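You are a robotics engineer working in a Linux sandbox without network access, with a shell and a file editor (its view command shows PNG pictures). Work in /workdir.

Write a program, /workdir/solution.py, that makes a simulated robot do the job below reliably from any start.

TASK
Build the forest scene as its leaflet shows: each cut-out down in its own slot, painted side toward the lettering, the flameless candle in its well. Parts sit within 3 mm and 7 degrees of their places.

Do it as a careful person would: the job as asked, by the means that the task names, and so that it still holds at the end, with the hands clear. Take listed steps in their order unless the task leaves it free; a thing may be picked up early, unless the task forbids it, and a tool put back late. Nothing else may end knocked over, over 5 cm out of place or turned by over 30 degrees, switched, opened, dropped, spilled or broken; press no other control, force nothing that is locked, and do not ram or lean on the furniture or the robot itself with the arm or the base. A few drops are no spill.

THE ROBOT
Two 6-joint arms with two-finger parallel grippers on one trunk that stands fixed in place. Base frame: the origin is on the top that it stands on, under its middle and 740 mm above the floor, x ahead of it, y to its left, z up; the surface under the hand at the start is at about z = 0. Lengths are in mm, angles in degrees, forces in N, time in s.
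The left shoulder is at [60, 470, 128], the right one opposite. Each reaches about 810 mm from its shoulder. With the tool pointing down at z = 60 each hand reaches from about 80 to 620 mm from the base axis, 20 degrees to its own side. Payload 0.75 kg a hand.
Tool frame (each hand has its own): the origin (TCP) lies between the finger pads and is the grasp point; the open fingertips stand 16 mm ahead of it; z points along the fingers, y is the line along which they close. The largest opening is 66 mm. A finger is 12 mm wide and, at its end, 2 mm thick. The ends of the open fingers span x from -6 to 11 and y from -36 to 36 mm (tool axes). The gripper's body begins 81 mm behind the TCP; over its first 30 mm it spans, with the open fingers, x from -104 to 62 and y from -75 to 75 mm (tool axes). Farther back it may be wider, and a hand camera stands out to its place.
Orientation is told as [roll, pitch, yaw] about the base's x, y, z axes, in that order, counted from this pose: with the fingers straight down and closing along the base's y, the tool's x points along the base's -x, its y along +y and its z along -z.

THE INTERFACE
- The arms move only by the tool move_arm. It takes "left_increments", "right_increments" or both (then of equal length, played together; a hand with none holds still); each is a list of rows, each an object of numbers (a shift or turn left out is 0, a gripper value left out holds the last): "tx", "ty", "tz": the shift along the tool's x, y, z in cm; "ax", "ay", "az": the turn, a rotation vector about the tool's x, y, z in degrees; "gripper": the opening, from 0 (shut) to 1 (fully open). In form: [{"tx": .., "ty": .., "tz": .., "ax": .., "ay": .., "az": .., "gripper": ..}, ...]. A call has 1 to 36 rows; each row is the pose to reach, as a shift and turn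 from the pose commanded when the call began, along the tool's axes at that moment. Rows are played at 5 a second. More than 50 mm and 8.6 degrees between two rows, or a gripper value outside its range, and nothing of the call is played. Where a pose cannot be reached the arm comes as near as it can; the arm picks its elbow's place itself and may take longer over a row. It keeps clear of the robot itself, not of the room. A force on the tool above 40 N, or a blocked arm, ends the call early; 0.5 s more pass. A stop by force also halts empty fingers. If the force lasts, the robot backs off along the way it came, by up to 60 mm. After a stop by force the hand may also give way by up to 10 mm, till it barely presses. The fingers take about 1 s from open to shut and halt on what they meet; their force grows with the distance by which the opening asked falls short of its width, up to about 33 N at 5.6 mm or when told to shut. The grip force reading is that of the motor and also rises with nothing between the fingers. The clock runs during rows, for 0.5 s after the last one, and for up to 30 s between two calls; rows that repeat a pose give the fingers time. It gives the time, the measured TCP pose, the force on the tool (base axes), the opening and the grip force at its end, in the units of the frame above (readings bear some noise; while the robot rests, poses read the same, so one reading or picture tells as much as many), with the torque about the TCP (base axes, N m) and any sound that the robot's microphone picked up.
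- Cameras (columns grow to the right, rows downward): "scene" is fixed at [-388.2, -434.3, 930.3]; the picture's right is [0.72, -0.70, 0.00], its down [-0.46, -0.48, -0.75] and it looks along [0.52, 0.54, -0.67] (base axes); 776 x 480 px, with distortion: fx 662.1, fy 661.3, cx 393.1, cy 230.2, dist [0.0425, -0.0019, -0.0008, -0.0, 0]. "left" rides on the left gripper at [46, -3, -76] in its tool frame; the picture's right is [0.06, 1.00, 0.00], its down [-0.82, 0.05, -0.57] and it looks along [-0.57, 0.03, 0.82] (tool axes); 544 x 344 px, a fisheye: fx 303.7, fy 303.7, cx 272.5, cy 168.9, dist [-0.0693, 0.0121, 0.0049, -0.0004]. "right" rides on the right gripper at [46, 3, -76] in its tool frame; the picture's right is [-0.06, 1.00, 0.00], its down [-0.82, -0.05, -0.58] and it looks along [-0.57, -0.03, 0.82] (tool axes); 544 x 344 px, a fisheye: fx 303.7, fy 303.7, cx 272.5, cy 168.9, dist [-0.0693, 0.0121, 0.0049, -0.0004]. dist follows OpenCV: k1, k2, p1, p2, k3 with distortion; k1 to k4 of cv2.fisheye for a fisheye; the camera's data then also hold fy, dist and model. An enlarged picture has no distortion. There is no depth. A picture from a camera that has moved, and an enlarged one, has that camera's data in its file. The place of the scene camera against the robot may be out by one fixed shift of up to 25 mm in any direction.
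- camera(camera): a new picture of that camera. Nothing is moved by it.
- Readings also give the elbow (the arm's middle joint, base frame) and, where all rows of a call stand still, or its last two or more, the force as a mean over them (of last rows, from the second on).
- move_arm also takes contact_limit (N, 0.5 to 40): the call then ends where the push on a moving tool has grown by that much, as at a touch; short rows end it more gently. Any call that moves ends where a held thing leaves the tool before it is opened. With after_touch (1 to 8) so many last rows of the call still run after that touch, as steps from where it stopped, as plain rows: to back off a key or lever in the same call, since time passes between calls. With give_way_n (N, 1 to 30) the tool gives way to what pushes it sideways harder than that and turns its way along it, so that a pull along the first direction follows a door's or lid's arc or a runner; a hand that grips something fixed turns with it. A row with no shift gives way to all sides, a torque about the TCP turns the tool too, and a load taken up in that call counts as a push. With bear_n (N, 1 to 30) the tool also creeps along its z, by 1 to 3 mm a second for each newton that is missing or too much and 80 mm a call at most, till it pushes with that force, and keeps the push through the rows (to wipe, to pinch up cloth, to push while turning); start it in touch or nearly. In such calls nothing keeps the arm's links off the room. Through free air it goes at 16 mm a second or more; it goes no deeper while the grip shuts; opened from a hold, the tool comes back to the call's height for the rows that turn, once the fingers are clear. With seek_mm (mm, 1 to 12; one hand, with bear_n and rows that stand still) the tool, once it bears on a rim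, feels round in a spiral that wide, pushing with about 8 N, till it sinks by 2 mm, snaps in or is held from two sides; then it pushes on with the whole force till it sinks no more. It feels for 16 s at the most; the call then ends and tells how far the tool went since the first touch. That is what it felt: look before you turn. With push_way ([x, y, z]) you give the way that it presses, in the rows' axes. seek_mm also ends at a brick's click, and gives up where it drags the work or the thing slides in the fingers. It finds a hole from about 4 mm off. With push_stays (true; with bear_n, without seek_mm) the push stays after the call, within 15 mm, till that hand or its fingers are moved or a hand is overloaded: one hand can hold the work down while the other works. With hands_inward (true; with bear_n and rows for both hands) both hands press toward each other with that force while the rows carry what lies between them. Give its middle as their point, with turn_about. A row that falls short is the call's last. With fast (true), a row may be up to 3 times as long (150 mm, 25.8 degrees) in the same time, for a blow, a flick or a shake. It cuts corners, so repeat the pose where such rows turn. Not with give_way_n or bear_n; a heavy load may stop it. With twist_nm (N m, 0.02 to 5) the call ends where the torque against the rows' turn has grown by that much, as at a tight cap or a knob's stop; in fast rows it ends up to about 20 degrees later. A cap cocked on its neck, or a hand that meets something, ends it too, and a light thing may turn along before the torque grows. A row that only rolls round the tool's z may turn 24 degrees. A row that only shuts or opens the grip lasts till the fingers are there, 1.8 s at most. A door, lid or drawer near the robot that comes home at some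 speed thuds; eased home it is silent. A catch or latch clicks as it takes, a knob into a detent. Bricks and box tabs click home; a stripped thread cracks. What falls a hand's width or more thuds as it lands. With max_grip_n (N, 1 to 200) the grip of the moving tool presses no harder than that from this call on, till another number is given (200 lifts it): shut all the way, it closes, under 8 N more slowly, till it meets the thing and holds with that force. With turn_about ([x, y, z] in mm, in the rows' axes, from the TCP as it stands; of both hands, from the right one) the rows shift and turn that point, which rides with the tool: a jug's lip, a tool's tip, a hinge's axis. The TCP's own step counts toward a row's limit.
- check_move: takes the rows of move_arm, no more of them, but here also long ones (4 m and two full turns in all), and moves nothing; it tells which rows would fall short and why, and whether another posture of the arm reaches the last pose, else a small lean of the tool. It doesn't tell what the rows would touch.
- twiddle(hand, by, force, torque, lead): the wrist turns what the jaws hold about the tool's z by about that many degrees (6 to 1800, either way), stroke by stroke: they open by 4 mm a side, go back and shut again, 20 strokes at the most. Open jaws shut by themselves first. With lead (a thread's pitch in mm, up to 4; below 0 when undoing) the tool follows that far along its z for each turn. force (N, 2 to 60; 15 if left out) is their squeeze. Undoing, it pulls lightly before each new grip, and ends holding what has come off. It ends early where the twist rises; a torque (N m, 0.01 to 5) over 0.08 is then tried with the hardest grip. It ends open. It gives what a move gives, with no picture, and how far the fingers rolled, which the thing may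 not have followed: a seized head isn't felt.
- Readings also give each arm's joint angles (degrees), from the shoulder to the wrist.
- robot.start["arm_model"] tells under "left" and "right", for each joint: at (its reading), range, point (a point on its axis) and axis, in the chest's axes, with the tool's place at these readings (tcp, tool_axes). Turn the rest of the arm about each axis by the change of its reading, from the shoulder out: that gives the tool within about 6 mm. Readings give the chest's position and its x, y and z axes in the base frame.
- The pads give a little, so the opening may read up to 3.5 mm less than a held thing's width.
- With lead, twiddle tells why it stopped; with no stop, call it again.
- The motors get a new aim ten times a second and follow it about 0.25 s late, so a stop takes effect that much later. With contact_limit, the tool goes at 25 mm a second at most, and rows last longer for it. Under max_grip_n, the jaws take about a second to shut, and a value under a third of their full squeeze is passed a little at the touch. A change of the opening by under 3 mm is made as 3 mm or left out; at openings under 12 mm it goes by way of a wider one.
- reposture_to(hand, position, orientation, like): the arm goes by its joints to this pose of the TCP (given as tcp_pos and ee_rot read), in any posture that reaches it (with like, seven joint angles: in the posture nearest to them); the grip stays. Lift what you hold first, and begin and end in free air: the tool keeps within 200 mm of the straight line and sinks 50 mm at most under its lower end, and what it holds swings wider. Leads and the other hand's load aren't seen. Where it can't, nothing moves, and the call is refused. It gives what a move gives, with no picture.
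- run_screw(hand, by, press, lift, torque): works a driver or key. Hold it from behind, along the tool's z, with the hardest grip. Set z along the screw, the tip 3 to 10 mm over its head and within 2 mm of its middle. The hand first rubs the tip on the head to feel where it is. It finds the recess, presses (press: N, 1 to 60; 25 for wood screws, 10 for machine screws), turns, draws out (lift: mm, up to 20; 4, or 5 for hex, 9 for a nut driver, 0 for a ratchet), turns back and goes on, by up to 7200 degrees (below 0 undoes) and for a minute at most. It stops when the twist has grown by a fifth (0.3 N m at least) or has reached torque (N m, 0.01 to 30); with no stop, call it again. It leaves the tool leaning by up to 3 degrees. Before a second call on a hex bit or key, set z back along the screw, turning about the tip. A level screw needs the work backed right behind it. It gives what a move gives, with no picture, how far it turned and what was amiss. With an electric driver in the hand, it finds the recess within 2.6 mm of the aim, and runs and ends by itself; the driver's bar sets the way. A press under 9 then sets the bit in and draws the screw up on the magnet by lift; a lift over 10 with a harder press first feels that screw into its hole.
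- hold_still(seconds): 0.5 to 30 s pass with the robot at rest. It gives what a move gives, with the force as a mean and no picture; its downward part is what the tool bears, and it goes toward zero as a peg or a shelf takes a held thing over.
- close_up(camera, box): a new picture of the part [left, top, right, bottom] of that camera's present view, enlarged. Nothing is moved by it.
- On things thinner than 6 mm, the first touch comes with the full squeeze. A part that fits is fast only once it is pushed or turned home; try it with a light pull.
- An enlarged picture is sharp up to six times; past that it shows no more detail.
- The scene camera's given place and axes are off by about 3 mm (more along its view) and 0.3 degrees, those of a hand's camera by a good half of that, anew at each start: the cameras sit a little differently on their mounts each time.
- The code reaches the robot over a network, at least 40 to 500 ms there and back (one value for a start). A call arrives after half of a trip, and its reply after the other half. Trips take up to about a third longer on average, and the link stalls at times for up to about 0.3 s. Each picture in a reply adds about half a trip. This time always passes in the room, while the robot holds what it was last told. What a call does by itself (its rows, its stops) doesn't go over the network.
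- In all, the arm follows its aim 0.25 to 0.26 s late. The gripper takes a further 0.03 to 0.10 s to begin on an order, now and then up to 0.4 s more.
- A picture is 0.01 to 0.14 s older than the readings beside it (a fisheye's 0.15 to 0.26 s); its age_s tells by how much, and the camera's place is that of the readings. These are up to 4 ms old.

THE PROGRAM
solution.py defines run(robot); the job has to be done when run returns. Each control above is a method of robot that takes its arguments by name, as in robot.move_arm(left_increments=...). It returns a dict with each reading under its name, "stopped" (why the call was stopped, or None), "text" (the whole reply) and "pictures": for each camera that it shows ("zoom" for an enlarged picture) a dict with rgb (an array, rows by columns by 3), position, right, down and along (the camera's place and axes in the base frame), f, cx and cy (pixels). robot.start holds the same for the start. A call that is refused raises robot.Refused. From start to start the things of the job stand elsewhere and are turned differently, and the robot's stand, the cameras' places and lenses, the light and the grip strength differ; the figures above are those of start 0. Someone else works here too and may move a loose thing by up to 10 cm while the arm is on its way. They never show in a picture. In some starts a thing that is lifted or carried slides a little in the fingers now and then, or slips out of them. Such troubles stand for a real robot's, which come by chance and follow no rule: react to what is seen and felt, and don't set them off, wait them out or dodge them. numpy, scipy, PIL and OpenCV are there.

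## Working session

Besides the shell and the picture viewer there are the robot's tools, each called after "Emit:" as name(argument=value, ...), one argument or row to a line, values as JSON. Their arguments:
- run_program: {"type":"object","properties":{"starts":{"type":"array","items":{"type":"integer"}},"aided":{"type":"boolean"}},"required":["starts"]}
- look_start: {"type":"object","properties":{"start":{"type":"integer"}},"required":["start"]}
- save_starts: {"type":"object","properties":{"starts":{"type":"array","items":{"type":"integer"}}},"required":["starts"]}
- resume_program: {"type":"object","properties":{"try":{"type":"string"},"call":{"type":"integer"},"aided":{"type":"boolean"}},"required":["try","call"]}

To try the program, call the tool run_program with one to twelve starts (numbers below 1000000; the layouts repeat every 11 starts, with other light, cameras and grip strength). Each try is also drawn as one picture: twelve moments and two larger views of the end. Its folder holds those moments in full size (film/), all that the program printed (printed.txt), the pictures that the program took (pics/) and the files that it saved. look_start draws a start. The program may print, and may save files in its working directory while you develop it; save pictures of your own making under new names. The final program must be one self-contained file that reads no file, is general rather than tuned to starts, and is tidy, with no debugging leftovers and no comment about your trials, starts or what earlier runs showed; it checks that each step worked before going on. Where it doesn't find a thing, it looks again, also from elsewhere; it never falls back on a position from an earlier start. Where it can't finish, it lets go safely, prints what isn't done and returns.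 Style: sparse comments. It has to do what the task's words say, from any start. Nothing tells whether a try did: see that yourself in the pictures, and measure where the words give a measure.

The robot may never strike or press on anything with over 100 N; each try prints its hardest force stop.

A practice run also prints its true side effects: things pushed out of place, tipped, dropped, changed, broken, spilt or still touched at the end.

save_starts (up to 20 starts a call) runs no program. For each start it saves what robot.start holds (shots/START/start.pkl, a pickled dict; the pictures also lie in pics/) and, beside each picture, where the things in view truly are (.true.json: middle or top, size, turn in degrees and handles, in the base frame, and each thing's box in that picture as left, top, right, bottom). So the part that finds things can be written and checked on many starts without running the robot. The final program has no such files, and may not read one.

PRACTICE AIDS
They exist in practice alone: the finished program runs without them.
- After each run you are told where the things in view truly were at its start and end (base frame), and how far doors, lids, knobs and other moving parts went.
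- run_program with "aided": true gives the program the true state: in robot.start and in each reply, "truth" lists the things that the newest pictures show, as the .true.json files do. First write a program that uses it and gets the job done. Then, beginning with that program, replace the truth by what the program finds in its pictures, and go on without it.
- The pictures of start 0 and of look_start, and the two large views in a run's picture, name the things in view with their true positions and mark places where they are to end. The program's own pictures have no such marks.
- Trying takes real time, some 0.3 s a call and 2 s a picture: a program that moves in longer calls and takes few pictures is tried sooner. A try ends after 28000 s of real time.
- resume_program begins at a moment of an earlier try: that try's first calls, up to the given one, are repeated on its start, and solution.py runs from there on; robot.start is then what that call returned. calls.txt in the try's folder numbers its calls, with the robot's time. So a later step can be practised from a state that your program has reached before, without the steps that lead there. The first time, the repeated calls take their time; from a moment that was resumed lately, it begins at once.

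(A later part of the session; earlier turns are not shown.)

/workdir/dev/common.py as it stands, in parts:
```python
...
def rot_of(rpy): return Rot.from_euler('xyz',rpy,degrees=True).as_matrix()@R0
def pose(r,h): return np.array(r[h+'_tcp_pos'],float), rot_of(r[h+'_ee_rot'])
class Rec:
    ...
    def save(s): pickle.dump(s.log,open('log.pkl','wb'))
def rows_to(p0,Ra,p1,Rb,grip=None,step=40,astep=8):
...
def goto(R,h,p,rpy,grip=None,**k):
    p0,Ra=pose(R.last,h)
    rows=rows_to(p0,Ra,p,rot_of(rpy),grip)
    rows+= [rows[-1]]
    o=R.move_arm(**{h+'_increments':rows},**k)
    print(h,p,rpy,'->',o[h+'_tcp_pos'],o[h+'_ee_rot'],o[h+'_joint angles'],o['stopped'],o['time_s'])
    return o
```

View /tmp/a.png

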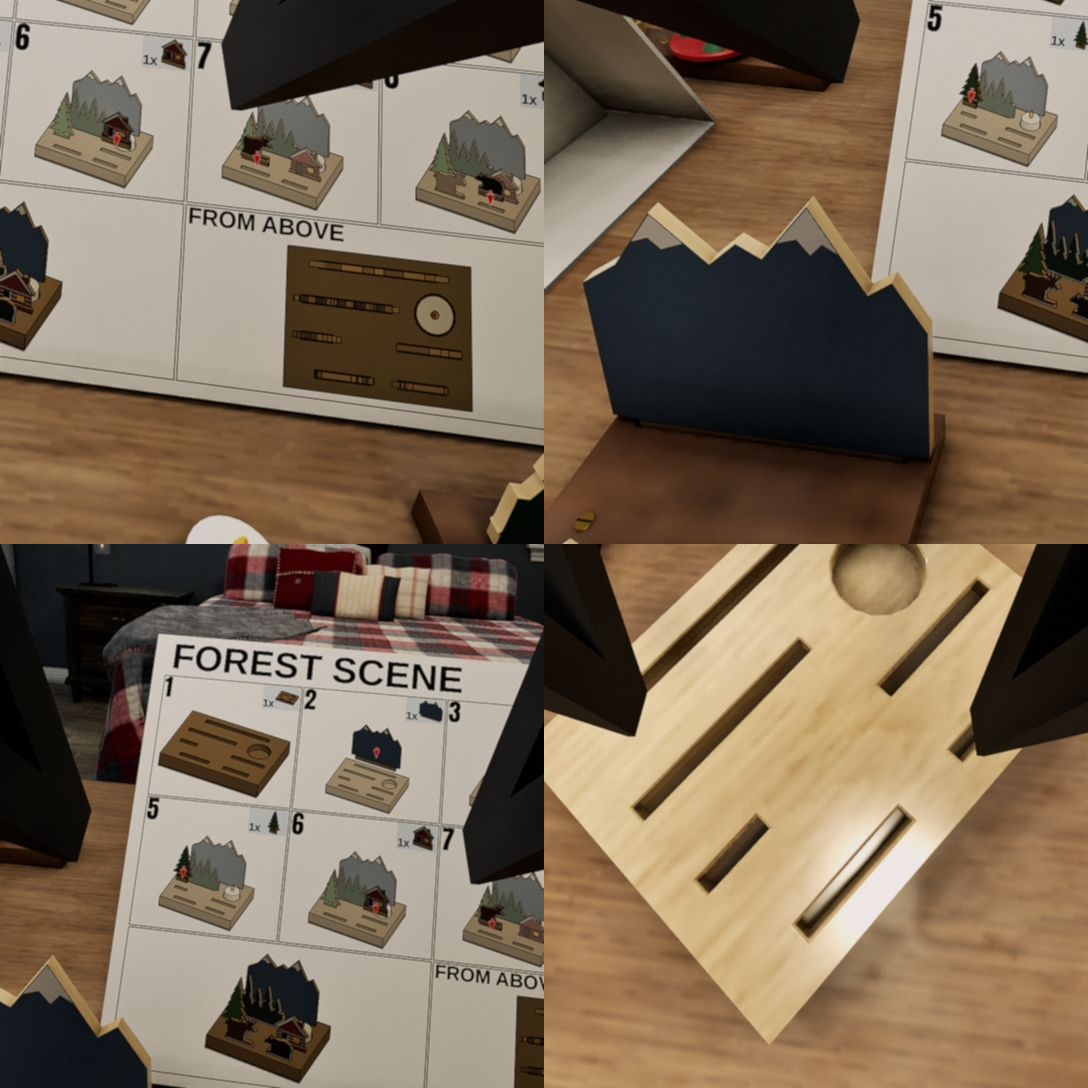

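View /tmp/b.png

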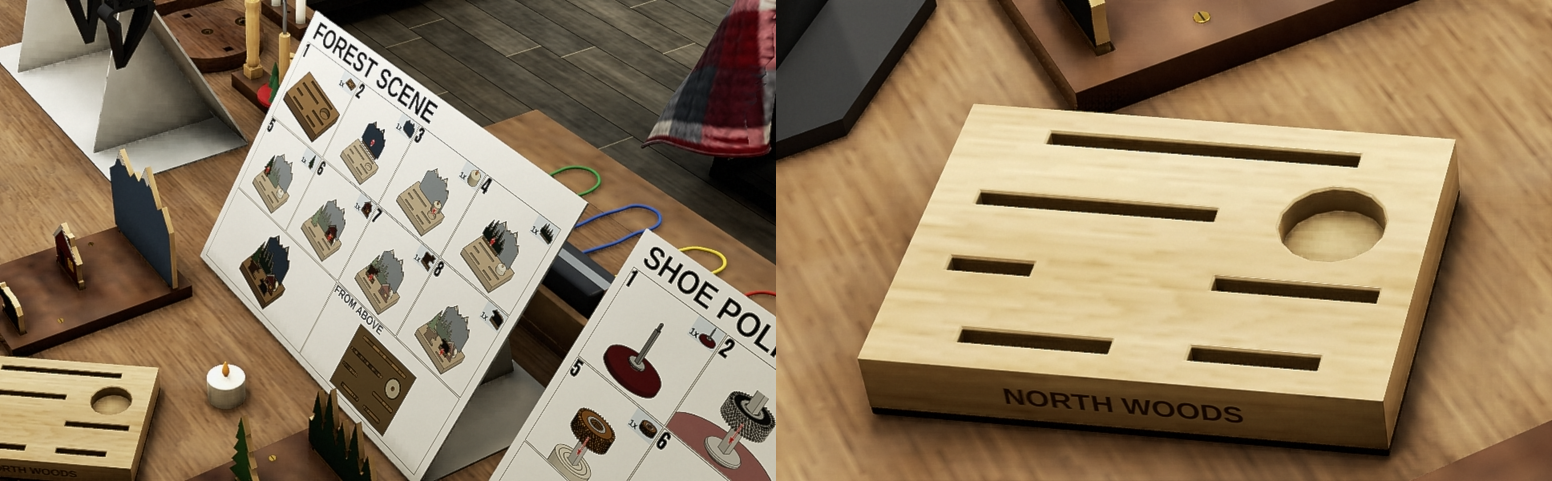

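```bash
cd /workdir; cat > dev/kin.py <<'EOF'
import numpy as np
from scipy.spatial.transform import Rotation as Rot
def Rz(a): c,s=np.cos(a),np.sin(a); return np.array([[c,-s,0],[s,c,0],[0,0,1.]])
def Ry(a): c,s=np.cos(a),np.sin(a); return np.array([[c,0,s],[0,1.,0],[-s,0,c]])
def fk(q,h):
    s=-1 if h=='left' else 1
    q=np.radians(q)
    p=np.array([60,-470.*s,128]); R=Rz(s*q[0]); ax=[s*R[:,2]]; pt=[p]
    ax.append(R[:,1]); pt.append(p); R=R@Ry(q[1]); p=p+R@[60,0,300]
    ax.append(R[:,1]); pt.append(p); R=R@Ry(q[2]); p=p+R@[0,0,300]
    ax.append(s*R[:,2]); pt.append(p); R=R@Rz(s*q[3])
    ax.append(R[:,1]); pt.append(p); R=R@Ry(q[4])
    ax.append(s*R[:,2]); pt.append(p); R=R@Rz(s*q[5]); p=p+R@[0,0,200]
    J=np.array([np.r_[np.cross(a,p-o),a] for a,o in zip(ax,pt)]).T
    return p,R,J
EOF
cat > /tmp/t.py <<'EOF'
import sys; sys.path.insert(0,'/workdir/dev')
from common import *; from kin import *
log=pickle.load(open('/workdir/runs/002_start4/log.pkl','rb'))
np.set_printoptions(precision=2,suppress=True)
rs=[o for n,k,o in log if 'left_tcp_pos' in o]+[pickle.load(open(f'/workdir/shots/{s}/start.pkl','rb')) for s in (0,1,9)]
for o in rs:
    for h in ('left','right'):
        q=np.delete(o[h+'_joint angles'],2); p,R,J=fk(q,h); p0,Ra=pose(o,h)
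        print(h,q,p-p0,Rot.from_matrix(R@Ra.T).as_rotvec(degrees=True))
EOF
python3 /tmp/t.py
```

```text
left [ 4.9 -8.2 92.8 -0.2 95.9  4.7] [ 0.53 -0.29 -0.07] [ 0.04  0.08 -0.08]
right [-0.1 -3.9 99.2 -0.1 85.4 -0.2] [ 0.23  0.17 -0.11] [0.   0.   0.01]
left [ 69.9 -27.1 108.6 -32.9  85.   68.9] [ 0.31 -0.27  0.27] [-0.01  0.03 -0.01]
right [-0.1 -3.9 99.2 -0.2 85.4 -0.2] [ 0.23 -0.08 -0.11] [0.   0.   0.02]
left [ 46.7 -14.6  92.5  -0.7 102.4  46.8] [ 0.25 -0.6  -0.16] [-0.01  0.01 -0.05]
right [-0.1 -3.9 99.2 -0.2 85.4 -0.2] [ 0.23  0.02 -0.11] [0.   0.   0.02]
left [ 54.9  -8.4 106.3  16.   93.7  54.1] [ 0.07 -0.52 -0.34] [-0.05  0.13 -0.08]
right [-0.1 -3.9 99.2 -0.2 85.4 -0.2] [ 0.23  0.02 -0.11] [0.   0.   0.02]
left [ 55.9  -4.8 115.   16.8  81.9  51.9] [ 0.04 -0.35 -0.15] [-0.07  0.06 -0.09]
right [-0.1 -3.9 99.2 -0.2 85.4 -0.2] [ 0.23  0.02 -0.11] [0.   0.   0.02]
left [ 26.3 -20.3  99.7  -0.1 101.   26.3] [ 0.6   0.05 -0.13] [-0.03  0.02  0.02]
right [ 64.   44.5  22.2   0.1 114.1  63.9] [-0.09  0.33 -0.2 ] [0.12 0.03 0.04]
left [18.1 -9.  96.3  0.  93.3 18. ] [0.07 0.02 0.14] [-0.01  0.07  0.  ]
right [ 63.9  43.1  25.1   0.1 112.8  63.9] [ 0.17  0.17 -0.61] [0.04 0.12 0.03]
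left [ -1.  -17.4  89.    0.1 108.9  -1.1] [ 0.53 -0.06 -0.18] [-0.   -0.   -0.03]
right [ 0.1 -3.9 99.1 -0.1 85.4  0.2] [ 0.33 -0.06 -0.39] [-0.    0.1  -0.09]
```

```bash
cd /workdir; cat >> dev/kin.py <<'EOF'
def ik(p,R,h,q0):
    q=np.array(q0,float)
    for i in range(30):
        p1,R1,J=fk(q,h)
        e=np.r_[p-p1,Rot.from_matrix(R@R1.T).as_rotvec()]
        d=np.degrees(np.linalg.solve(J,e)); d*=min(1,20/max(abs(d).max(),1e-9)); q+=d
        if abs(d).max()<1e-5: break
    return q
EOF
cat >> dev/common.py <<'EOF'
class Arm:
    def __init__(s,R,h): s.R=R; s.h=h; s.p,s.M=pose(R.last,h)
    def rep(s,p,rpy):
        o=s.R.reposture_to(hand=s.h,position=list(map(float,p)),orientation=list(map(float,rpy)))
        s.p,s.M=np.array(p,float),rot_of(rpy); o['cmd']=(s.p.copy(),s.M.copy()); s.show(o); return o
    def go(s,p,rpy=None,grip=None,hold=0,step=40,astep=8,**k):
        M=s.M if rpy is None else (rot_of(rpy) if np.ndim(rpy)==1 else rpy)
        rows=rows_to(s.p,s.M,p,M,grip,step,astep); rows+=[rows[-1]]*hold
        o=s.R.move_arm(**{s.h+'_increments':rows},**k)
        s.p,s.M=np.array(p,float),M; o['cmd']=(s.p.copy(),s.M.copy()); s.show(o); return o
    def show(s,o):
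        h=s.h; print(len(s.R.log)-1,h,np.round(s.p,1),'->',o[h+'_tcp_pos'],o[h+'_ee_rot'],o[h+'_ft_force'],o[h+'_width'],o['stopped'],o['time_s'])
EOF
cat dev/common.py > solution.py; cat >> solution.py <<'EOF'
def run(robot):
    R=Rec(robot)
    try:
        L=Arm(R,'left')
        L.rep([240,212,250],[0,0,0])
        for i in range(3):
            o=R.hold_still(seconds=1.0); o['cmd']=(L.p.copy(),L.M.copy()); L.show(o)
        L.go([230,212,150]); L.go([230,212,150])
        Z=lambda: R.close_up(camera='left',box=[130,0,415,180])
        Z()
        for ax in range(3):
            for sg in [1]*8+[-1]*12+[1]*4:
                d=np.zeros(3); d[ax]=sg*1.0
                L.go(L.p+d)
            Z()
        for ax in range(3):
            for k in [1,2,3,4,3,2,1,0,-1,-2,-3,-2,-1,0]:
                d=np.zeros(3); d[ax]=k*0.5
                L.go(L.p,d)
        for p,rpy in [([230,212,200],[0,0,0]),([230,212,250],[0,0,0]),([177,212,200],[0,25,0]),([177,212,160],[0,25,52]),([177,212,160],[0,25,-38]),([177,212,160],[0,25,-128]),([177,212,160],[0,25,-38]),([177,212,160],[0,25,52]),([177,212,160],[0,25,142]),([177,212,160],[0,0,142]),([177,212,160],[0,0,52]),([177,212,160],[0,0,-38]),([177,212,160],[0,0,-128])]:
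            L.go(p,rpy,hold=1)
            R.close_up(camera='left',box=[100,0,445,218])
    finally:
        R.save()
EOF
```

```text
(no output)
```

Emit:
run_program(
  starts=[4],
  aided=true,
)

```text
start 4: the program ran to its end; ended at 157 s after 150 calls; force stops 0; side effects: none; picture: runs/003_start4/film.png
truly, at the start (base frame, mm): slotted scene base middle [177.0, 212.0, 15.0], turned -38.0 degrees; mountain cut-out middle [375.0, 400.0, 77.0], turned -90.0 degrees; forest cut-out middle [375.0, 0.0, 58.0], turned -90.0 degrees; fir cut-out middle [290.0, 30.0, 59.0], turned -90.0 degrees; cabin cut-out middle [290.0, 415.0, 45.0], turned -90.0 degrees; moose cut-out middle [205.0, -22.0, 41.0], turned -90.0 degrees; bear cut-out middle [205.0, 372.0, 30.0], turned -90.0 degrees; flameless candle middle [347.0, 166.0, 23.0], turned -108.0 degrees; brass thumb nut middle [250.0, -441.0, 124.0], turned -69.0 degrees; clamping flange middle [250.0, -441.0, 109.0], turned -90.0 degrees; tan bristle ring middle [250.0, -440.0, 94.0], turned -90.0 degrees; buff middle [250.0, -440.0, 76.0], turned -90.0 degrees; black bristle ring middle [250.0, -441.0, 58.0], turned -90.0 degrees; black bristle ring middle [250.0, -441.0, 40.0], turned -90.0 degrees; brushroll stand middle [250.0, -441.0, 65.0], turned -90.0 degrees; brushroll leaflet middle [544.0, -300.0, 133.0], turned -90.0 degrees
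truly, at the end (base frame, mm): slotted scene base middle [177.0, 212.0, 15.0], turned -38.0 degrees; mountain cut-out middle [375.0, 400.0, 77.0], turned -90.0 degrees; forest cut-out middle [375.0, 0.0, 58.0], turned -90.0 degrees; fir cut-out middle [290.0, 30.0, 59.0], turned -90.0 degrees; cabin cut-out middle [290.0, 415.0, 45.0], turned -90.0 degrees; moose cut-out middle [205.0, -22.0, 41.0], turned -90.0 degrees; bear cut-out middle [205.0, 372.0, 30.0], turned -90.0 degrees; flameless candle middle [347.0, 166.0, 23.0], turned -108.0 degrees; brass thumb nut middle [250.0, -441.0, 124.0], turned -69.0 degrees; clamping flange middle [250.0, -441.0, 109.0], turned -90.0 degrees; tan bristle ring middle [250.0, -440.0, 94.0], turned -90.0 degrees; buff middle [250.0, -440.0, 76.0], turned -90.0 degrees; black bristle ring middle [250.0, -441.0, 58.0], turned -90.0 degrees; black bristle ring middle [250.0, -441.0, 40.0], turned -90.0 degrees; brushroll stand middle [250.0, -441.0, 65.0], turned -90.0 degrees; brushroll leaflet middle [544.0, -300.0, 133.0], turned -90.0 degrees
.0] [-3.5, 4.5, -7.8] 66.0 None 107.6
114 left [230. 212. 150.] -> [228.9, 214.4, 142.4] [1.4, 0.7, 1.9] [1.1, 0.2, -1.4] 66.0 None 108.6
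115 left [230. 212. 150.] -> [228.7, 214.2, 142.4] [1.4, 0.7, 1.6] [2.7, -2.7, -0.8] 66.0 None 109.5
116 left [230. 212. 150.] -> [228.9, 214.4, 142.4] [1.4, 0.7, 1.4] [2.7, -3.4, 0.4] 66.0 None 110.6
117 left [230. 212. 150.] -> [229.2, 213.4, 142.8] [1.2, 0.6, 0.4] [3.7, -7.7, 1.9] 66.0 None 111.5
118 left [230. 212. 150.] -> [228.9, 213.8, 142.8] [1.3, 0.7, 0.0] [-0.4, -1.6, -4.1] 66.0 None 112.5
119 left [230. 212. 150.] -> [229.1, 214.3, 142.7] [1.3, 0.7, -0.1] [1.6, -0.6, -3.1] 66.0 None 113.4
120 left [230. 212. 150.] -> [229.1, 213.5, 142.7] [1.1, 0.6, -1.0] [0.0, -0.3, -3.2] 66.0 None 114.5
121 left [230. 212. 150.] -> [229.1, 213.5, 142.7] [1.1, 0.6, -1.3] [-2.3, 2.6, -5.4] 66.0 None 115.5
122 left [230. 212. 150.] -> [229.1, 213.5, 142.7] [1.1, 0.6, -1.1] [-2.1, 2.8, -4.6] 66.0 None 116.5
123 left [230. 212. 150.] -> [228.8, 214.0, 142.7] [1.2, 0.7, -0.7] [-0.7, 2.2, -4.8] 66.0 None 117.4
124 left [230. 212. 150.] -> [229.0, 214.1, 142.7] [1.3, 0.7, -0.2] [0.2, 0.8, -1.2] 66.0 None 118.4
125 left [230. 212. 200.] -> [228.7, 215.1, 189.5] [1.8, 0.9, -0.1] [0.3, -0.4, -9.1] 66.0 None 119.7
127 left [230. 212. 250.] -> [229.7, 214.0, 239.5] [1.8, 0.9, 0.0] [1.4, -0.9, -9.5] 66.0 None 121.4
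129 left [177. 212. 200.] -> [177.6, 213.0, 201.0] [0.0, 24.6, 0.0] [-0.3, -2.0, 3.2] 66.0 None 123.5
131 left [177. 212. 160.] -> [177.4, 212.4, 153.9] [1.5, 24.6, 52.6] [9.4, -9.1, 2.8] 66.0 None 126.2
133 left [177. 212. 160.] -> [177.2, 213.9, 156.5] [0.4, 25.7, -37.3] [-7.0, 12.3, -5.3] 66.0 None 129.9
135 left [177. 212. 160.] -> [176.6, 211.2, 152.4] [-1.5, 26.1, -128.1] [3.5, -14.6, 2.2] 66.0 None 133.6
137 left [177. 212. 160.] -> [176.9, 211.8, 153.1] [0.7, 26.3, -38.0] [6.0, -11.4, 2.4] 66.0 None 137.3
139 left [177. 212. 160.] -> [178.1, 212.4, 153.8] [1.6, 24.5, 52.3] [10.0, -8.4, 2.9] 66.0 None 141.0
141 left [177. 212. 160.] -> [178.6, 213.7, 154.2] [0.3, 23.6, 112.1] [6.8, -9.9, 3.9] 66.0 None 143.9
143 left [177. 212. 160.] -> [179.2, 215.9, 155.9] [0.5, 12.0, 111.5] [-3.1, 9.5, -6.0] 66.0 None 145.6
145 left [177. 212. 160.] -> [178.4, 215.7, 156.0] [-11.9, 0.6, 22.1] [-2.0, 2.5, -4.0] 66.0 None 149.2
147 left [177. 212. 160.] -> [179.4, 215.8, 156.1] [-0.4, -12.0, -67.5] [-1.3, 5.1, -3.0] 66.0 None 153.0
149 left [177. 212. 160.] -> [178.7, 216.0, 155.9] [11.8, -0.7, -157.5] [-2.1, 6.6, -2.2] 66.0 None 156.7
```

```bash
cd /workdir; cat > /tmp/t.py <<'EOF'
import sys; sys.path.insert(0,'/workdir/dev')
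from common import *; from kin import *
log=pickle.load(open('/workdir/runs/003_start4/log.pkl','rb'))
np.set_printoptions(precision=2,suppress=True,linewidth=200,floatmode='fixed',sign=' ')
h='left'
for i,(n,k,o) in enumerate(log):
    if 'cmd' not in o or i>140 or 82<i<124: continue
    q=np.delete(o[h+'_joint angles'],2); p,R=pose(o,h); q=ik(p,R,h,q)
    qc=ik(*o['cmd'],h,q); J=fk(q,h)[2]
    tau=J.T@np.r_[np.array(o[h+'_ft_force'])/1000,np.array(o[h+'_moment'])]
    print(i,o['cmd'][0],p-o['cmd'][0],'dq',q-qc,'tau',tau)
print(log[141][2]['text'])
EOF
python3 /tmp/t.py
```

```text
1 [ 240.00  212.00  250.00] [ 0.90  0.40 -1.00] dq [-0.08  0.28 -0.10 -0.15  0.21  0.01] tau [-0.06 -1.22 -2.52 -0.05 -0.49 -0.04]
2 [ 240.00  212.00  250.00] [ 0.40  0.00 -1.10] dq [-0.00  0.23 -0.03 -0.09  0.10  0.09] tau [-0.05 -1.35 -2.25 -0.05 -0.24 -0.07]
3 [ 240.00  212.00  250.00] [ 0.40  0.00 -1.10] dq [-0.00  0.23 -0.03 -0.09  0.10  0.09] tau [-0.17 -1.30 -2.17 -0.07 -0.21 -0.01]
4 [ 240.00  212.00  250.00] [ 0.40  0.00 -1.10] dq [-0.00  0.23 -0.03 -0.09  0.10  0.09] tau [-0.32 -1.21 -2.18 -0.16 -0.26 -0.01]
5 [ 230.00  212.00  150.00] [ 2.90 -0.80  4.90] dq [-0.33  0.22 -1.21 -0.06  1.07 -0.21] tau [-0.43 -1.43 -1.60 -0.20  0.13 -0.01]
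6 [ 230.00  212.00  150.00] [ 2.50 -0.60  3.20] dq [-0.25  0.29 -0.94 -0.11  0.82 -0.22] tau [-0.49 -1.82 -2.22 -0.29  0.10 -0.03]
8 [ 231.00  212.00  150.00] [ 1.50 -0.60  2.50] dq [-0.10  0.22 -0.73 -0.11  0.68 -0.07] tau [ 0.21 -1.82 -1.95  0.17  0.26 -0.00]
9 [ 232.00  212.00  150.00] [ 0.50 -0.60  2.50] dq [ 0.06  0.12 -0.62 -0.11  0.67  0.09] tau [-0.09 -1.61 -2.04  0.01  0.05 -0.00]
10 [ 233.00  212.00  150.00] [-0.30 -1.00  0.60] dq [ 0.22  0.20 -0.33 -0.12  0.30  0.25] tau [-0.15 -1.57 -1.68  0.01  0.30  0.03]
11 [ 234.00  212.00  150.00] [-1.10 -0.80  0.60] dq [ 0.32  0.08 -0.21 -0.11  0.29  0.45] tau [ 0.08 -1.56 -1.92  0.14 -0.02  0.04]
12 [ 235.00  212.00  150.00] [-0.70 -0.20 -0.10] dq [ 0.20  0.07 -0.06 -0.12  0.15  0.33] tau [ 0.23 -1.70 -2.12  0.20  0.09  0.06]
13 [ 236.00  212.00  150.00] [-1.60 -0.10 -1.20] dq [ 0.31  0.11  0.12 -0.09  0.07  0.43] tau [ 0.40 -0.66  0.08  0.37  0.79  0.05]
14 [ 237.00  212.00  150.00] [-1.80  0.50 -1.20] dq [ 0.28 -0.00  0.24 -0.09  0.07  0.40] tau [ 0.40 -1.13 -0.80  0.31  0.52  0.02]
15 [ 238.00  212.00  150.00] [-1.40  1.40 -1.80] dq [ 0.10  0.02  0.33 -0.06  0.09  0.22] tau [ 0.50 -0.70  0.62  0.41  1.16  0.03]
16 [ 237.00  212.00  150.00] [-0.40  1.40 -1.80] dq [-0.05  0.13  0.22 -0.06  0.09  0.07] tau [-0.16 -0.46  1.08  0.00  1.15  0.02]
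17 [ 236.00  212.00  150.00] [-0.20  0.70 -1.50] dq [-0.00  0.24  0.04 -0.06  0.16  0.11] tau [-0.42 -1.13 -1.63 -0.30 -0.17 -0.06]
18 [ 235.00  212.00  150.00] [ 0.80  0.70 -1.50] dq [-0.16  0.34 -0.07 -0.06  0.17 -0.04] tau [-0.79 -1.01 -1.37 -0.45 -0.09 -0.02]
19 [ 234.00  212.00  150.00] [ 0.80  1.20 -2.90] dq [-0.23  0.43  0.11 -0.03  0.04 -0.12] tau [-0.61 -1.38 -3.04 -0.34 -0.75 -0.01]
20 [ 233.00  212.00  150.00] [ 0.40  0.60 -3.10] dq [-0.07  0.54  0.03 -0.09  0.09  0.05] tau [-0.55 -1.17 -2.98 -0.32 -1.06 -0.03]
21 [ 232.00  212.00  150.00] [ 0.50  0.50 -3.80] dq [-0.04  0.66  0.04 -0.14  0.04  0.00] tau [-0.27 -1.24 -3.23 -0.13 -1.13 -0.00]
22 [ 231.00  212.00  150.00] [ 0.20  0.90 -4.50] dq [-0.05  0.70  0.15 -0.11  0.04  0.08] tau [-0.24 -0.73 -3.21 -0.16 -1.47 -0.04]
23 [ 230.00  212.00  150.00] [ 0.70  0.40 -4.60] dq [-0.08  0.83  0.02 -0.11  0.03  0.05] tau [-0.13 -0.53 -3.37  0.01 -1.82 -0.00]
24 [ 229.00  212.00  150.00] [ 0.60  0.70 -5.20] dq [-0.12  0.90  0.07 -0.08  0.05  0.00] tau [-0.40 -0.91 -3.68 -0.20 -1.47 -0.00]
25 [ 228.00  212.00  150.00] [ 0.50  0.00 -5.50] dq [-0.03  1.01  0.01 -0.07  0.00  0.09] tau [-0.46 -0.60 -3.85 -0.28 -2.14 -0.04]
26 [ 227.00  212.00  150.00] [ 1.00 -0.30 -5.50] dq [-0.08  1.11 -0.09 -0.07  0.01  0.04] tau [-0.21 -0.55 -3.81 -0.07 -2.13 -0.03]
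27 [ 226.00  212.00  150.00] [ 0.70  1.20 -7.40] dq [-0.16  1.24  0.15 -0.12  0.08 -0.03] tau [-0.80 -0.23 -3.92 -0.45 -2.03 -0.00]
28 [ 227.00  212.00  150.00] [-0.40  1.10 -7.40] dq [ 0.03  1.15  0.25 -0.12  0.07  0.15] tau [ 0.30  0.32 -1.30  0.25 -0.70  0.04]
29 [ 228.00  212.00  150.00] [-1.40  1.10 -7.40] dq [ 0.18  1.05  0.36 -0.12  0.06  0.31] tau [ 0.20  0.87 -0.41  0.17 -0.80  0.01]
30 [ 229.00  212.00  150.00] [-2.40  1.10 -7.40] dq [ 0.34  0.95  0.47 -0.12  0.06  0.47] tau [ 0.39  0.18 -1.49  0.31 -0.73  0.02]
31 [ 230.00  212.00  150.00] [-2.80  1.50 -7.40] dq [ 0.36  0.85  0.58 -0.12  0.05  0.59] tau [ 0.10  1.05  1.73  0.13  0.79  0.04]
33 [ 230.00  213.00  150.00] [-2.60  0.70 -7.30] dq [ 0.41  0.98  0.41 -0.12  0.08  0.64] tau [ 0.32  0.57  0.47  0.31  0.26  0.06]
34 [ 230.00  214.00  150.00] [-1.60  0.20 -7.20] dq [ 0.31  1.15  0.21 -0.13  0.11  0.44] tau [ 0.39  0.39 -0.49  0.35 -0.20  0.05]
35 [ 230.00  215.00  150.00] [-1.20 -0.60 -7.20] dq [ 0.33  1.32  0.03 -0.13  0.12  0.46] tau [ 0.03 -0.50 -3.90  0.08 -1.90  0.01]
36 [ 230.00  216.00  150.00] [-1.20 -1.50 -7.20] dq [ 0.43  1.46 -0.11 -0.13  0.13  0.56] tau [ 0.25  0.22 -3.97  0.26 -2.70  0.04]
37 [ 230.00  217.00  150.00] [-0.90 -1.70 -7.40] dq [ 0.35  1.56 -0.19 -0.05  0.15  0.46] tau [ 0.37 -0.21 -4.70  0.35 -2.90  0.04]
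38 [ 230.00  218.00  150.00] [-0.50 -1.50 -7.70] dq [ 0.27  1.59 -0.15 -0.06  0.09  0.38] tau [ 0.33 -0.26 -4.80  0.31 -2.80  0.06]
39 [ 230.00  219.00  150.00] [-0.40 -2.10 -7.80] dq [ 0.32  1.70 -0.24 -0.06  0.07  0.43] tau [ 0.35 -0.20 -4.34  0.29 -2.55  0.03]
40 [ 230.00  220.00  150.00] [ 0.10 -1.20 -7.80] dq [ 0.19  1.67 -0.20 -0.12  0.14  0.32] tau [ 0.35 -0.07 -4.00  0.29 -2.30  0.05]
41 [ 230.00  219.00  150.00] [ 0.10  0.00 -8.00] dq [ 0.06  1.50  0.02 -0.12  0.09  0.19] tau [ 0.02 -0.30 -4.59  0.11 -2.55  0.02]
42 [ 230.00  218.00  150.00] [ 0.10  1.00 -8.00] dq [-0.10  1.38  0.14 -0.04  0.14  0.00] tau [ 0.04  0.27 -2.71  0.10 -1.61 -0.00]
43 [ 230.00  217.00  150.00] [-0.50  1.70 -8.10] dq [-0.03  1.18  0.37 -0.12  0.06  0.10] tau [-0.32  0.42 -1.88 -0.20 -1.19 -0.04]
44 [ 230.00  216.00  150.00] [-0.50  2.70 -8.10] dq [-0.13  1.03  0.53 -0.12  0.05 -0.00] tau [-0.33  1.34  1.59 -0.17  0.52 -0.00]
45 [ 230.00  215.00  150.00] [-0.80  3.40 -8.00] dq [-0.16  0.88  0.67 -0.12  0.06 -0.03] tau [-0.26  1.63  3.67 -0.11  1.69 -0.04]
46 [ 230.00  214.00  150.00] [-1.40  2.70 -7.20] dq [-0.01  0.74  0.66 -0.08 -0.01  0.11] tau [-0.08  1.17  3.95 -0.02  2.27 -0.05]
47 [ 230.00  213.00  150.00] [-1.50  2.90 -6.50] dq [ 0.00  0.57  0.70 -0.11 -0.02  0.13] tau [-0.55  1.39  3.98 -0.32  1.87 -0.03]
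48 [ 230.00  212.00  150.00] [-1.70  3.40 -6.20] dq [-0.02  0.45  0.76 -0.11  0.04  0.11] tau [-0.25  1.29  4.08 -0.09  2.15 -0.00]
49 [ 230.00  211.00  150.00] [-1.80  2.90 -5.20] dq [ 0.03  0.32  0.70 -0.08  0.01  0.15] tau [-0.07  1.06  4.52  0.04  2.72 -0.02]
50 [ 230.00  210.00  150.00] [-1.80  3.20 -4.60] dq [-0.01  0.10  0.82 -0.05 -0.11  0.10] tau [-0.22  1.19  4.82 -0.06  2.52 -0.00]
51 [ 230.00  209.00  150.00] [-1.80  3.70 -4.60] dq [-0.07  0.02  0.90 -0.05 -0.11  0.05] tau [-0.44  1.02  4.48 -0.24  2.51 -0.01]
52 [ 230.00  208.00  150.00] [-1.90  4.10 -4.40] dq [-0.09 -0.06  0.95 -0.05 -0.08  0.02] tau [-0.31  0.86  4.59 -0.16  2.70 -0.02]
53 [ 230.00  209.00  150.00] [-1.90  3.10 -4.40] dq [ 0.01  0.09  0.78 -0.05 -0.07  0.12] tau [ 0.10  0.63  3.08  0.10  1.82 -0.01]
54 [ 230.00  210.00  150.00] [-1.90  2.10 -4.40] dq [ 0.11  0.24  0.62 -0.05 -0.06  0.22] tau [-0.10  0.04  0.50  0.00  0.49  0.02]
55 [ 230.00  211.00  150.00] [-1.90  1.10 -4.40] dq [ 0.21  0.40  0.45 -0.05 -0.04  0.32] tau [ 0.08 -0.33 -0.42  0.09  0.14 -0.00]
56 [ 230.00  212.00  150.00] [-1.60  0.30 -4.40] dq [ 0.25  0.55  0.29 -0.05 -0.03  0.46] tau [ 0.33 -0.74 -2.26  0.33 -0.79  0.06]
58 [ 230.00  212.00  151.00] [-1.40  0.40 -5.40] dq [ 0.21  0.61  0.43 -0.05 -0.23  0.32] tau [ 0.42  0.05 -1.24  0.37 -0.93  0.06]
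59 [ 230.00  212.00  152.00] [-1.10  0.50 -6.30] dq [ 0.15  0.67  0.54 -0.05 -0.40  0.26] tau [-0.30 -0.03 -1.34 -0.12 -1.29  0.01]
60 [ 230.00  212.00  153.00] [-1.90  1.70 -7.50] dq [ 0.19  0.75  0.69 -0.10 -0.20  0.31] tau [-0.02  1.52  2.95  0.05  0.60 -0.00]
61 [ 230.00  212.00  154.00] [-1.90  1.80 -8.50] dq [ 0.18  0.79  0.85 -0.10 -0.39  0.30] tau [-0.33  1.53  3.24 -0.14  0.75  0.01]
62 [ 230.00  212.00  155.00] [-1.80  1.80 -8.60] dq [ 0.16  0.80  0.86 -0.10 -0.41  0.28] tau [-0.15  2.10  3.62 -0.03  0.63 -0.00]
63 [ 230.00  212.00  156.00] [-1.80  1.80 -8.40] dq [ 0.14  0.87  0.74 -0.07 -0.23  0.35] tau [-0.18  1.70  3.33 -0.01  0.73  0.05]
64 [ 230.00  212.00  157.00] [-1.80  1.80 -9.30] dq [ 0.14  0.92  0.87 -0.07 -0.40  0.35] tau [-0.06  1.88  3.12  0.07  0.45  0.07]
65 [ 230.00  212.00  158.00] [-1.80  1.90 -9.40] dq [ 0.17  0.95  0.85 -0.13 -0.33  0.29] tau [ 0.36  1.65  2.85  0.37  0.43  0.06]
66 [ 230.00  212.00  157.00] [-1.60  1.80 -8.00] dq [ 0.15  0.92  0.61 -0.13 -0.06  0.27] tau [ 0.16  1.30  1.76  0.20  0.39  0.02]
67 [ 230.00  212.00  156.00] [-1.60  1.80 -7.00] dq [ 0.15  0.87  0.47 -0.13  0.13  0.27] tau [ 0.16  1.04  1.57  0.16  0.48 -0.01]
68 [ 230.00  212.00  155.00] [-1.60  1.80 -6.00] dq [ 0.15  0.82  0.32 -0.13  0.33  0.27] tau [ 0.08  0.88  1.07  0.16  0.57  0.03]
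69 [ 230.00  212.00  154.00] [-0.90  0.60 -5.00] dq [ 0.16  0.79  0.15 -0.13  0.17  0.29] tau [ 0.12 -0.21 -1.09  0.14 -0.17  0.02]
70 [ 230.00  212.00  153.00] [-0.50  0.10 -4.00] dq [ 0.13  0.72  0.03 -0.11  0.14  0.26] tau [-0.04 -0.51 -1.63  0.01 -0.35 -0.01]
71 [ 230.00  212.00  152.00] [-0.50  0.10 -3.70] dq [ 0.13  0.70 -0.02 -0.11  0.20  0.26] tau [-0.16 -1.11 -3.04 -0.02 -0.92  0.02]
72 [ 230.00  212.00  151.00] [-0.60  0.10 -3.30] dq [ 0.11  0.62 -0.01 -0.05  0.19  0.23] tau [-0.02 -1.10 -3.04  0.06 -0.88  0.03]
73 [ 230.00  212.00  150.00] [-0.60  0.00 -2.40] dq [ 0.18  0.55 -0.11 -0.14  0.31  0.31] tau [ 0.19 -0.93 -2.58  0.16 -0.71  0.02]
74 [ 230.00  212.00  149.00] [-0.50  0.20 -3.20] dq [ 0.11  0.52  0.08 -0.08  0.07  0.23] tau [-0.01 -0.96 -2.82  0.04 -0.88 -0.00]
75 [ 230.00  212.00  148.00] [-0.20 -0.20 -2.40] dq [ 0.12  0.48 -0.04 -0.11  0.09  0.25] tau [ 0.08 -1.48 -2.87  0.11 -0.56  0.02]
76 [ 230.00  212.00  147.00] [-0.20 -0.20 -1.40] dq [ 0.12  0.43 -0.18 -0.11  0.28  0.25] tau [-0.14 -1.32 -2.73  0.05 -0.59  0.06]
77 [ 230.00  212.00  146.00] [-0.60  0.00 -1.30] dq [ 0.16  0.35 -0.12 -0.11  0.29  0.29] tau [-0.29 -1.21 -2.62 -0.15 -0.54 -0.01]
78 [ 230.00  212.00  147.00] [-0.60  0.00 -2.30] dq [ 0.16  0.41  0.02 -0.11  0.10  0.29] tau [-0.43 -1.32 -3.04 -0.18 -0.75  0.04]
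79 [ 230.00  212.00  148.00] [-0.60  0.00 -3.30] dq [ 0.16  0.46  0.16 -0.11 -0.10  0.29] tau [ 0.18  0.13  0.59  0.14  0.05  0.01]
80 [ 230.00  212.00  149.00] [-0.40  0.10 -4.30] dq [ 0.12  0.52  0.30 -0.11 -0.29  0.25] tau [ 0.19 -0.49 -0.85  0.23 -0.51  0.06]
81 [ 230.00  212.00  150.00] [-0.60  0.40 -5.30] dq [ 0.07  0.54  0.47 -0.02 -0.43  0.17] tau [ 0.30 -0.22 -1.09  0.26 -0.99  0.01]
124 [ 230.00  212.00  150.00] [-1.00  2.10 -7.30] dq [ 0.03  0.93  0.47 -0.14  0.08 -0.14] tau [-0.18  0.79  0.93 -0.01  0.54 -0.01]
125 [ 230.00  212.00  200.00] [ -1.30   3.10 -10.50] dq [ 0.04  0.94  1.06 -0.24 -0.01 -0.04] tau [-0.03  2.38  2.08  0.05 -0.60  0.02]
127 [ 230.00  212.00  250.00] [ -0.30   2.00 -10.50] dq [-0.00  0.89  1.10 -0.24  0.00 -0.03] tau [-0.20  2.67  2.07 -0.02 -0.79 -0.01]
129 [ 177.00  212.00  200.00] [ 0.60  1.00  1.00] dq [-0.02 -0.27 -0.01 -0.31  0.02  0.05] tau [ 0.15 -1.17 -1.50  0.38 -0.55  0.05]
131 [ 177.00  212.00  160.00] [ 0.40  0.40 -6.10] dq [-0.03  1.23  0.01 -0.17  0.16  0.07] tau [-1.15 -0.11 -4.16  0.48 -2.22 -0.05]
133 [ 177.00  212.00  160.00] [ 0.20  1.90 -3.50] dq [-0.26  0.36  0.45  0.04 -0.07  0.27] tau [ 0.24  0.66  4.46 -0.28  1.72  0.02]
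135 [ 177.00  212.00  160.00] [-0.40 -0.80 -7.60] dq [-0.03  1.77 -0.21  0.20  0.32  0.40] tau [ 0.60  0.10 -4.30 -0.45 -2.32  0.06]
137 [ 177.00  212.00  160.00] [-0.10 -0.20 -6.90] dq [ 0.15  1.35  0.07 -0.16  0.04 -0.11] tau [-0.10  0.05 -3.57  0.22 -1.73 -0.03]
139 [ 177.00  212.00  160.00] [ 1.10  0.40 -6.20] dq [-0.10  1.47 -0.22 -0.28  0.41 -0.24] tau [-1.35 -0.08 -4.09  0.13 -2.18 -0.06]
time_s: 143.9
left_tcp_pos: [178.6, 213.7, 154.2]
left_ee_rot: [0.3, 23.6, 112.1]
left_ft_force: [6.8, -9.9, 3.9]
left_moment: [0.38, 0.22, -0.11]
left_width: 66.0
left_grip_force: 0.1
left_joint angles: [63.9, -27.3, 0.0, 133.7, 2.4, 50.1, 174.7]
left_elbow: [23.1, 546.1, 422.2]
left hand out of reach, approached as far as the arm can: row 9 (row 9: joint 6 at its end (1 is at the shoulder); short by 1.0 mm and 7.0 degrees)
right_tcp_pos: [395.4, -471.2, 203.6]
right_ee_rot: [-0.2, 0.7, 0.1]
right_ft_force: [5.9, 0.7, 3.8]
right_moment: [0.08, 0.37, 0.0]
right_width: 66.0
right_grip_force: 0.1
right_joint angles: [-0.1, -3.9, 0.0, 99.2, -0.2, 85.4, -0.2]
right_elbow: [99.0, -470.0, 431.1]
left joints allow a turn about the tool's z of: [350.0, 0.0]
chest position: [0.0, 0.0, 128.0]
chest axes: [[1.0, 0.0, 0.0], [0.0, 1.0, 0.0], [0.0, 0.0, 1.0]]
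```

```bash
cd /workdir; cat > dev/view.py <<'EOF'
import numpy as np, cv2
def sheet(ims,fn,cols=3,labels=None,scale=1.0):
    ims=[np.ascontiguousarray(i) for i in ims]
    if scale!=1: ims=[cv2.resize(i,None,fx=scale,fy=scale,interpolation=cv2.INTER_AREA if scale<1 else cv2.INTER_CUBIC) for i in ims]
    H=max(i.shape[0] for i in ims); W=max(i.shape[1] for i in ims)
    rows=-(-len(ims)//cols); out=np.zeros((rows*H,cols*W,3),np.uint8)
    for k,i in enumerate(ims):
        if i.ndim==2: i=np.dstack([i]*3)
        y,x=k//cols*H,k%cols*W; out[y:y+i.shape[0],x:x+i.shape[1]]=i
        if labels is not None: cv2.putText(out,str(labels[k]),(x+4,y+16),0,0.55,(0,255,255),2)
    cv2.imwrite(fn,out[:,:,::-1])
EOF
cat > /tmp/t.py <<'EOF'
import sys; sys.path.insert(0,'/workdir/dev')
from common import *; from view import *
log=pickle.load(open('/workdir/runs/003_start4/log.pkl','rb'))
ids=[i for i,(n,k,o) in enumerate(log) if n=='close_up']
for i in ids[:6]: print(i,{k:v for k,v in log[i][2]['pictures']['zoom'].items() if k!='rgb'},log[i][2]['pictures']['zoom']['rgb'].shape)
ids=[7,126,130,132,134,136,142,146,150]
sheet([log[i][2]['pictures']['zoom']['rgb'] for i in ids],'/tmp/a.png',3,ids)
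EOF
python3 /tmp/t.py
```

```text
7 {'position': array([185.8, 207.8, 230. ]), 'right': array([-0.0616,  0.9981,  0.0011]), 'down': array([0.8166, 0.0498, 0.5751]), 'along': array([ 0.5739,  0.0363, -0.8181]), 'f': 449.2, 'cx': 271.8, 'cy': 424.0, 'age_s': 0.207} (544, 544, 3)
32 {'position': array([181.5, 208.1, 220.1]), 'right': array([-0.0631,  0.9978,  0.0211]), 'down': array([0.8237, 0.0401, 0.5656]), 'along': array([ 0.5636,  0.0532, -0.8244]), 'f': 449.2, 'cx': 271.8, 'cy': 424.0, 'age_s': 0.198} (544, 544, 3)
57 {'position': array([182.3, 207.6, 222.7]), 'right': array([-0.063 ,  0.998 ,  0.0114]), 'down': array([0.8202, 0.0454, 0.5702]), 'along': array([ 0.5685,  0.0453, -0.8214]), 'f': 449.2, 'cx': 271.8, 'cy': 424.0, 'age_s': 0.215} (544, 544, 3)
82 {'position': array([183.1, 208.1, 222.1]), 'right': array([-0.0627,  0.998 ,  0.0081]), 'down': array([0.8193, 0.0467, 0.5716]), 'along': array([ 0.5701,  0.0425, -0.8206]), 'f': 449.2, 'cx': 271.8, 'cy': 424.0, 'age_s': 0.203} (544, 544, 3)
126 {'position': array([183.4, 209.4, 267.3]), 'right': array([-0.0579,  0.9979,  0.0303]), 'down': array([0.8261, 0.0309, 0.5627]), 'along': array([ 0.5606,  0.0576, -0.8261]), 'f': 349.2, 'cx': 271.8, 'cy': 371.9, 'age_s': 0.215} (544, 544, 3)
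128 {'position': array([184.5, 208.3, 317. ]), 'right': array([-0.0592,  0.9978,  0.0303]), 'down': array([0.8261, 0.0319, 0.5626]), 'along': array([ 0.5603,  0.0584, -0.8261]), 'f': 349.2, 'cx': 271.8, 'cy': 371.9, 'age_s': 0.201} (544, 544, 3)
```

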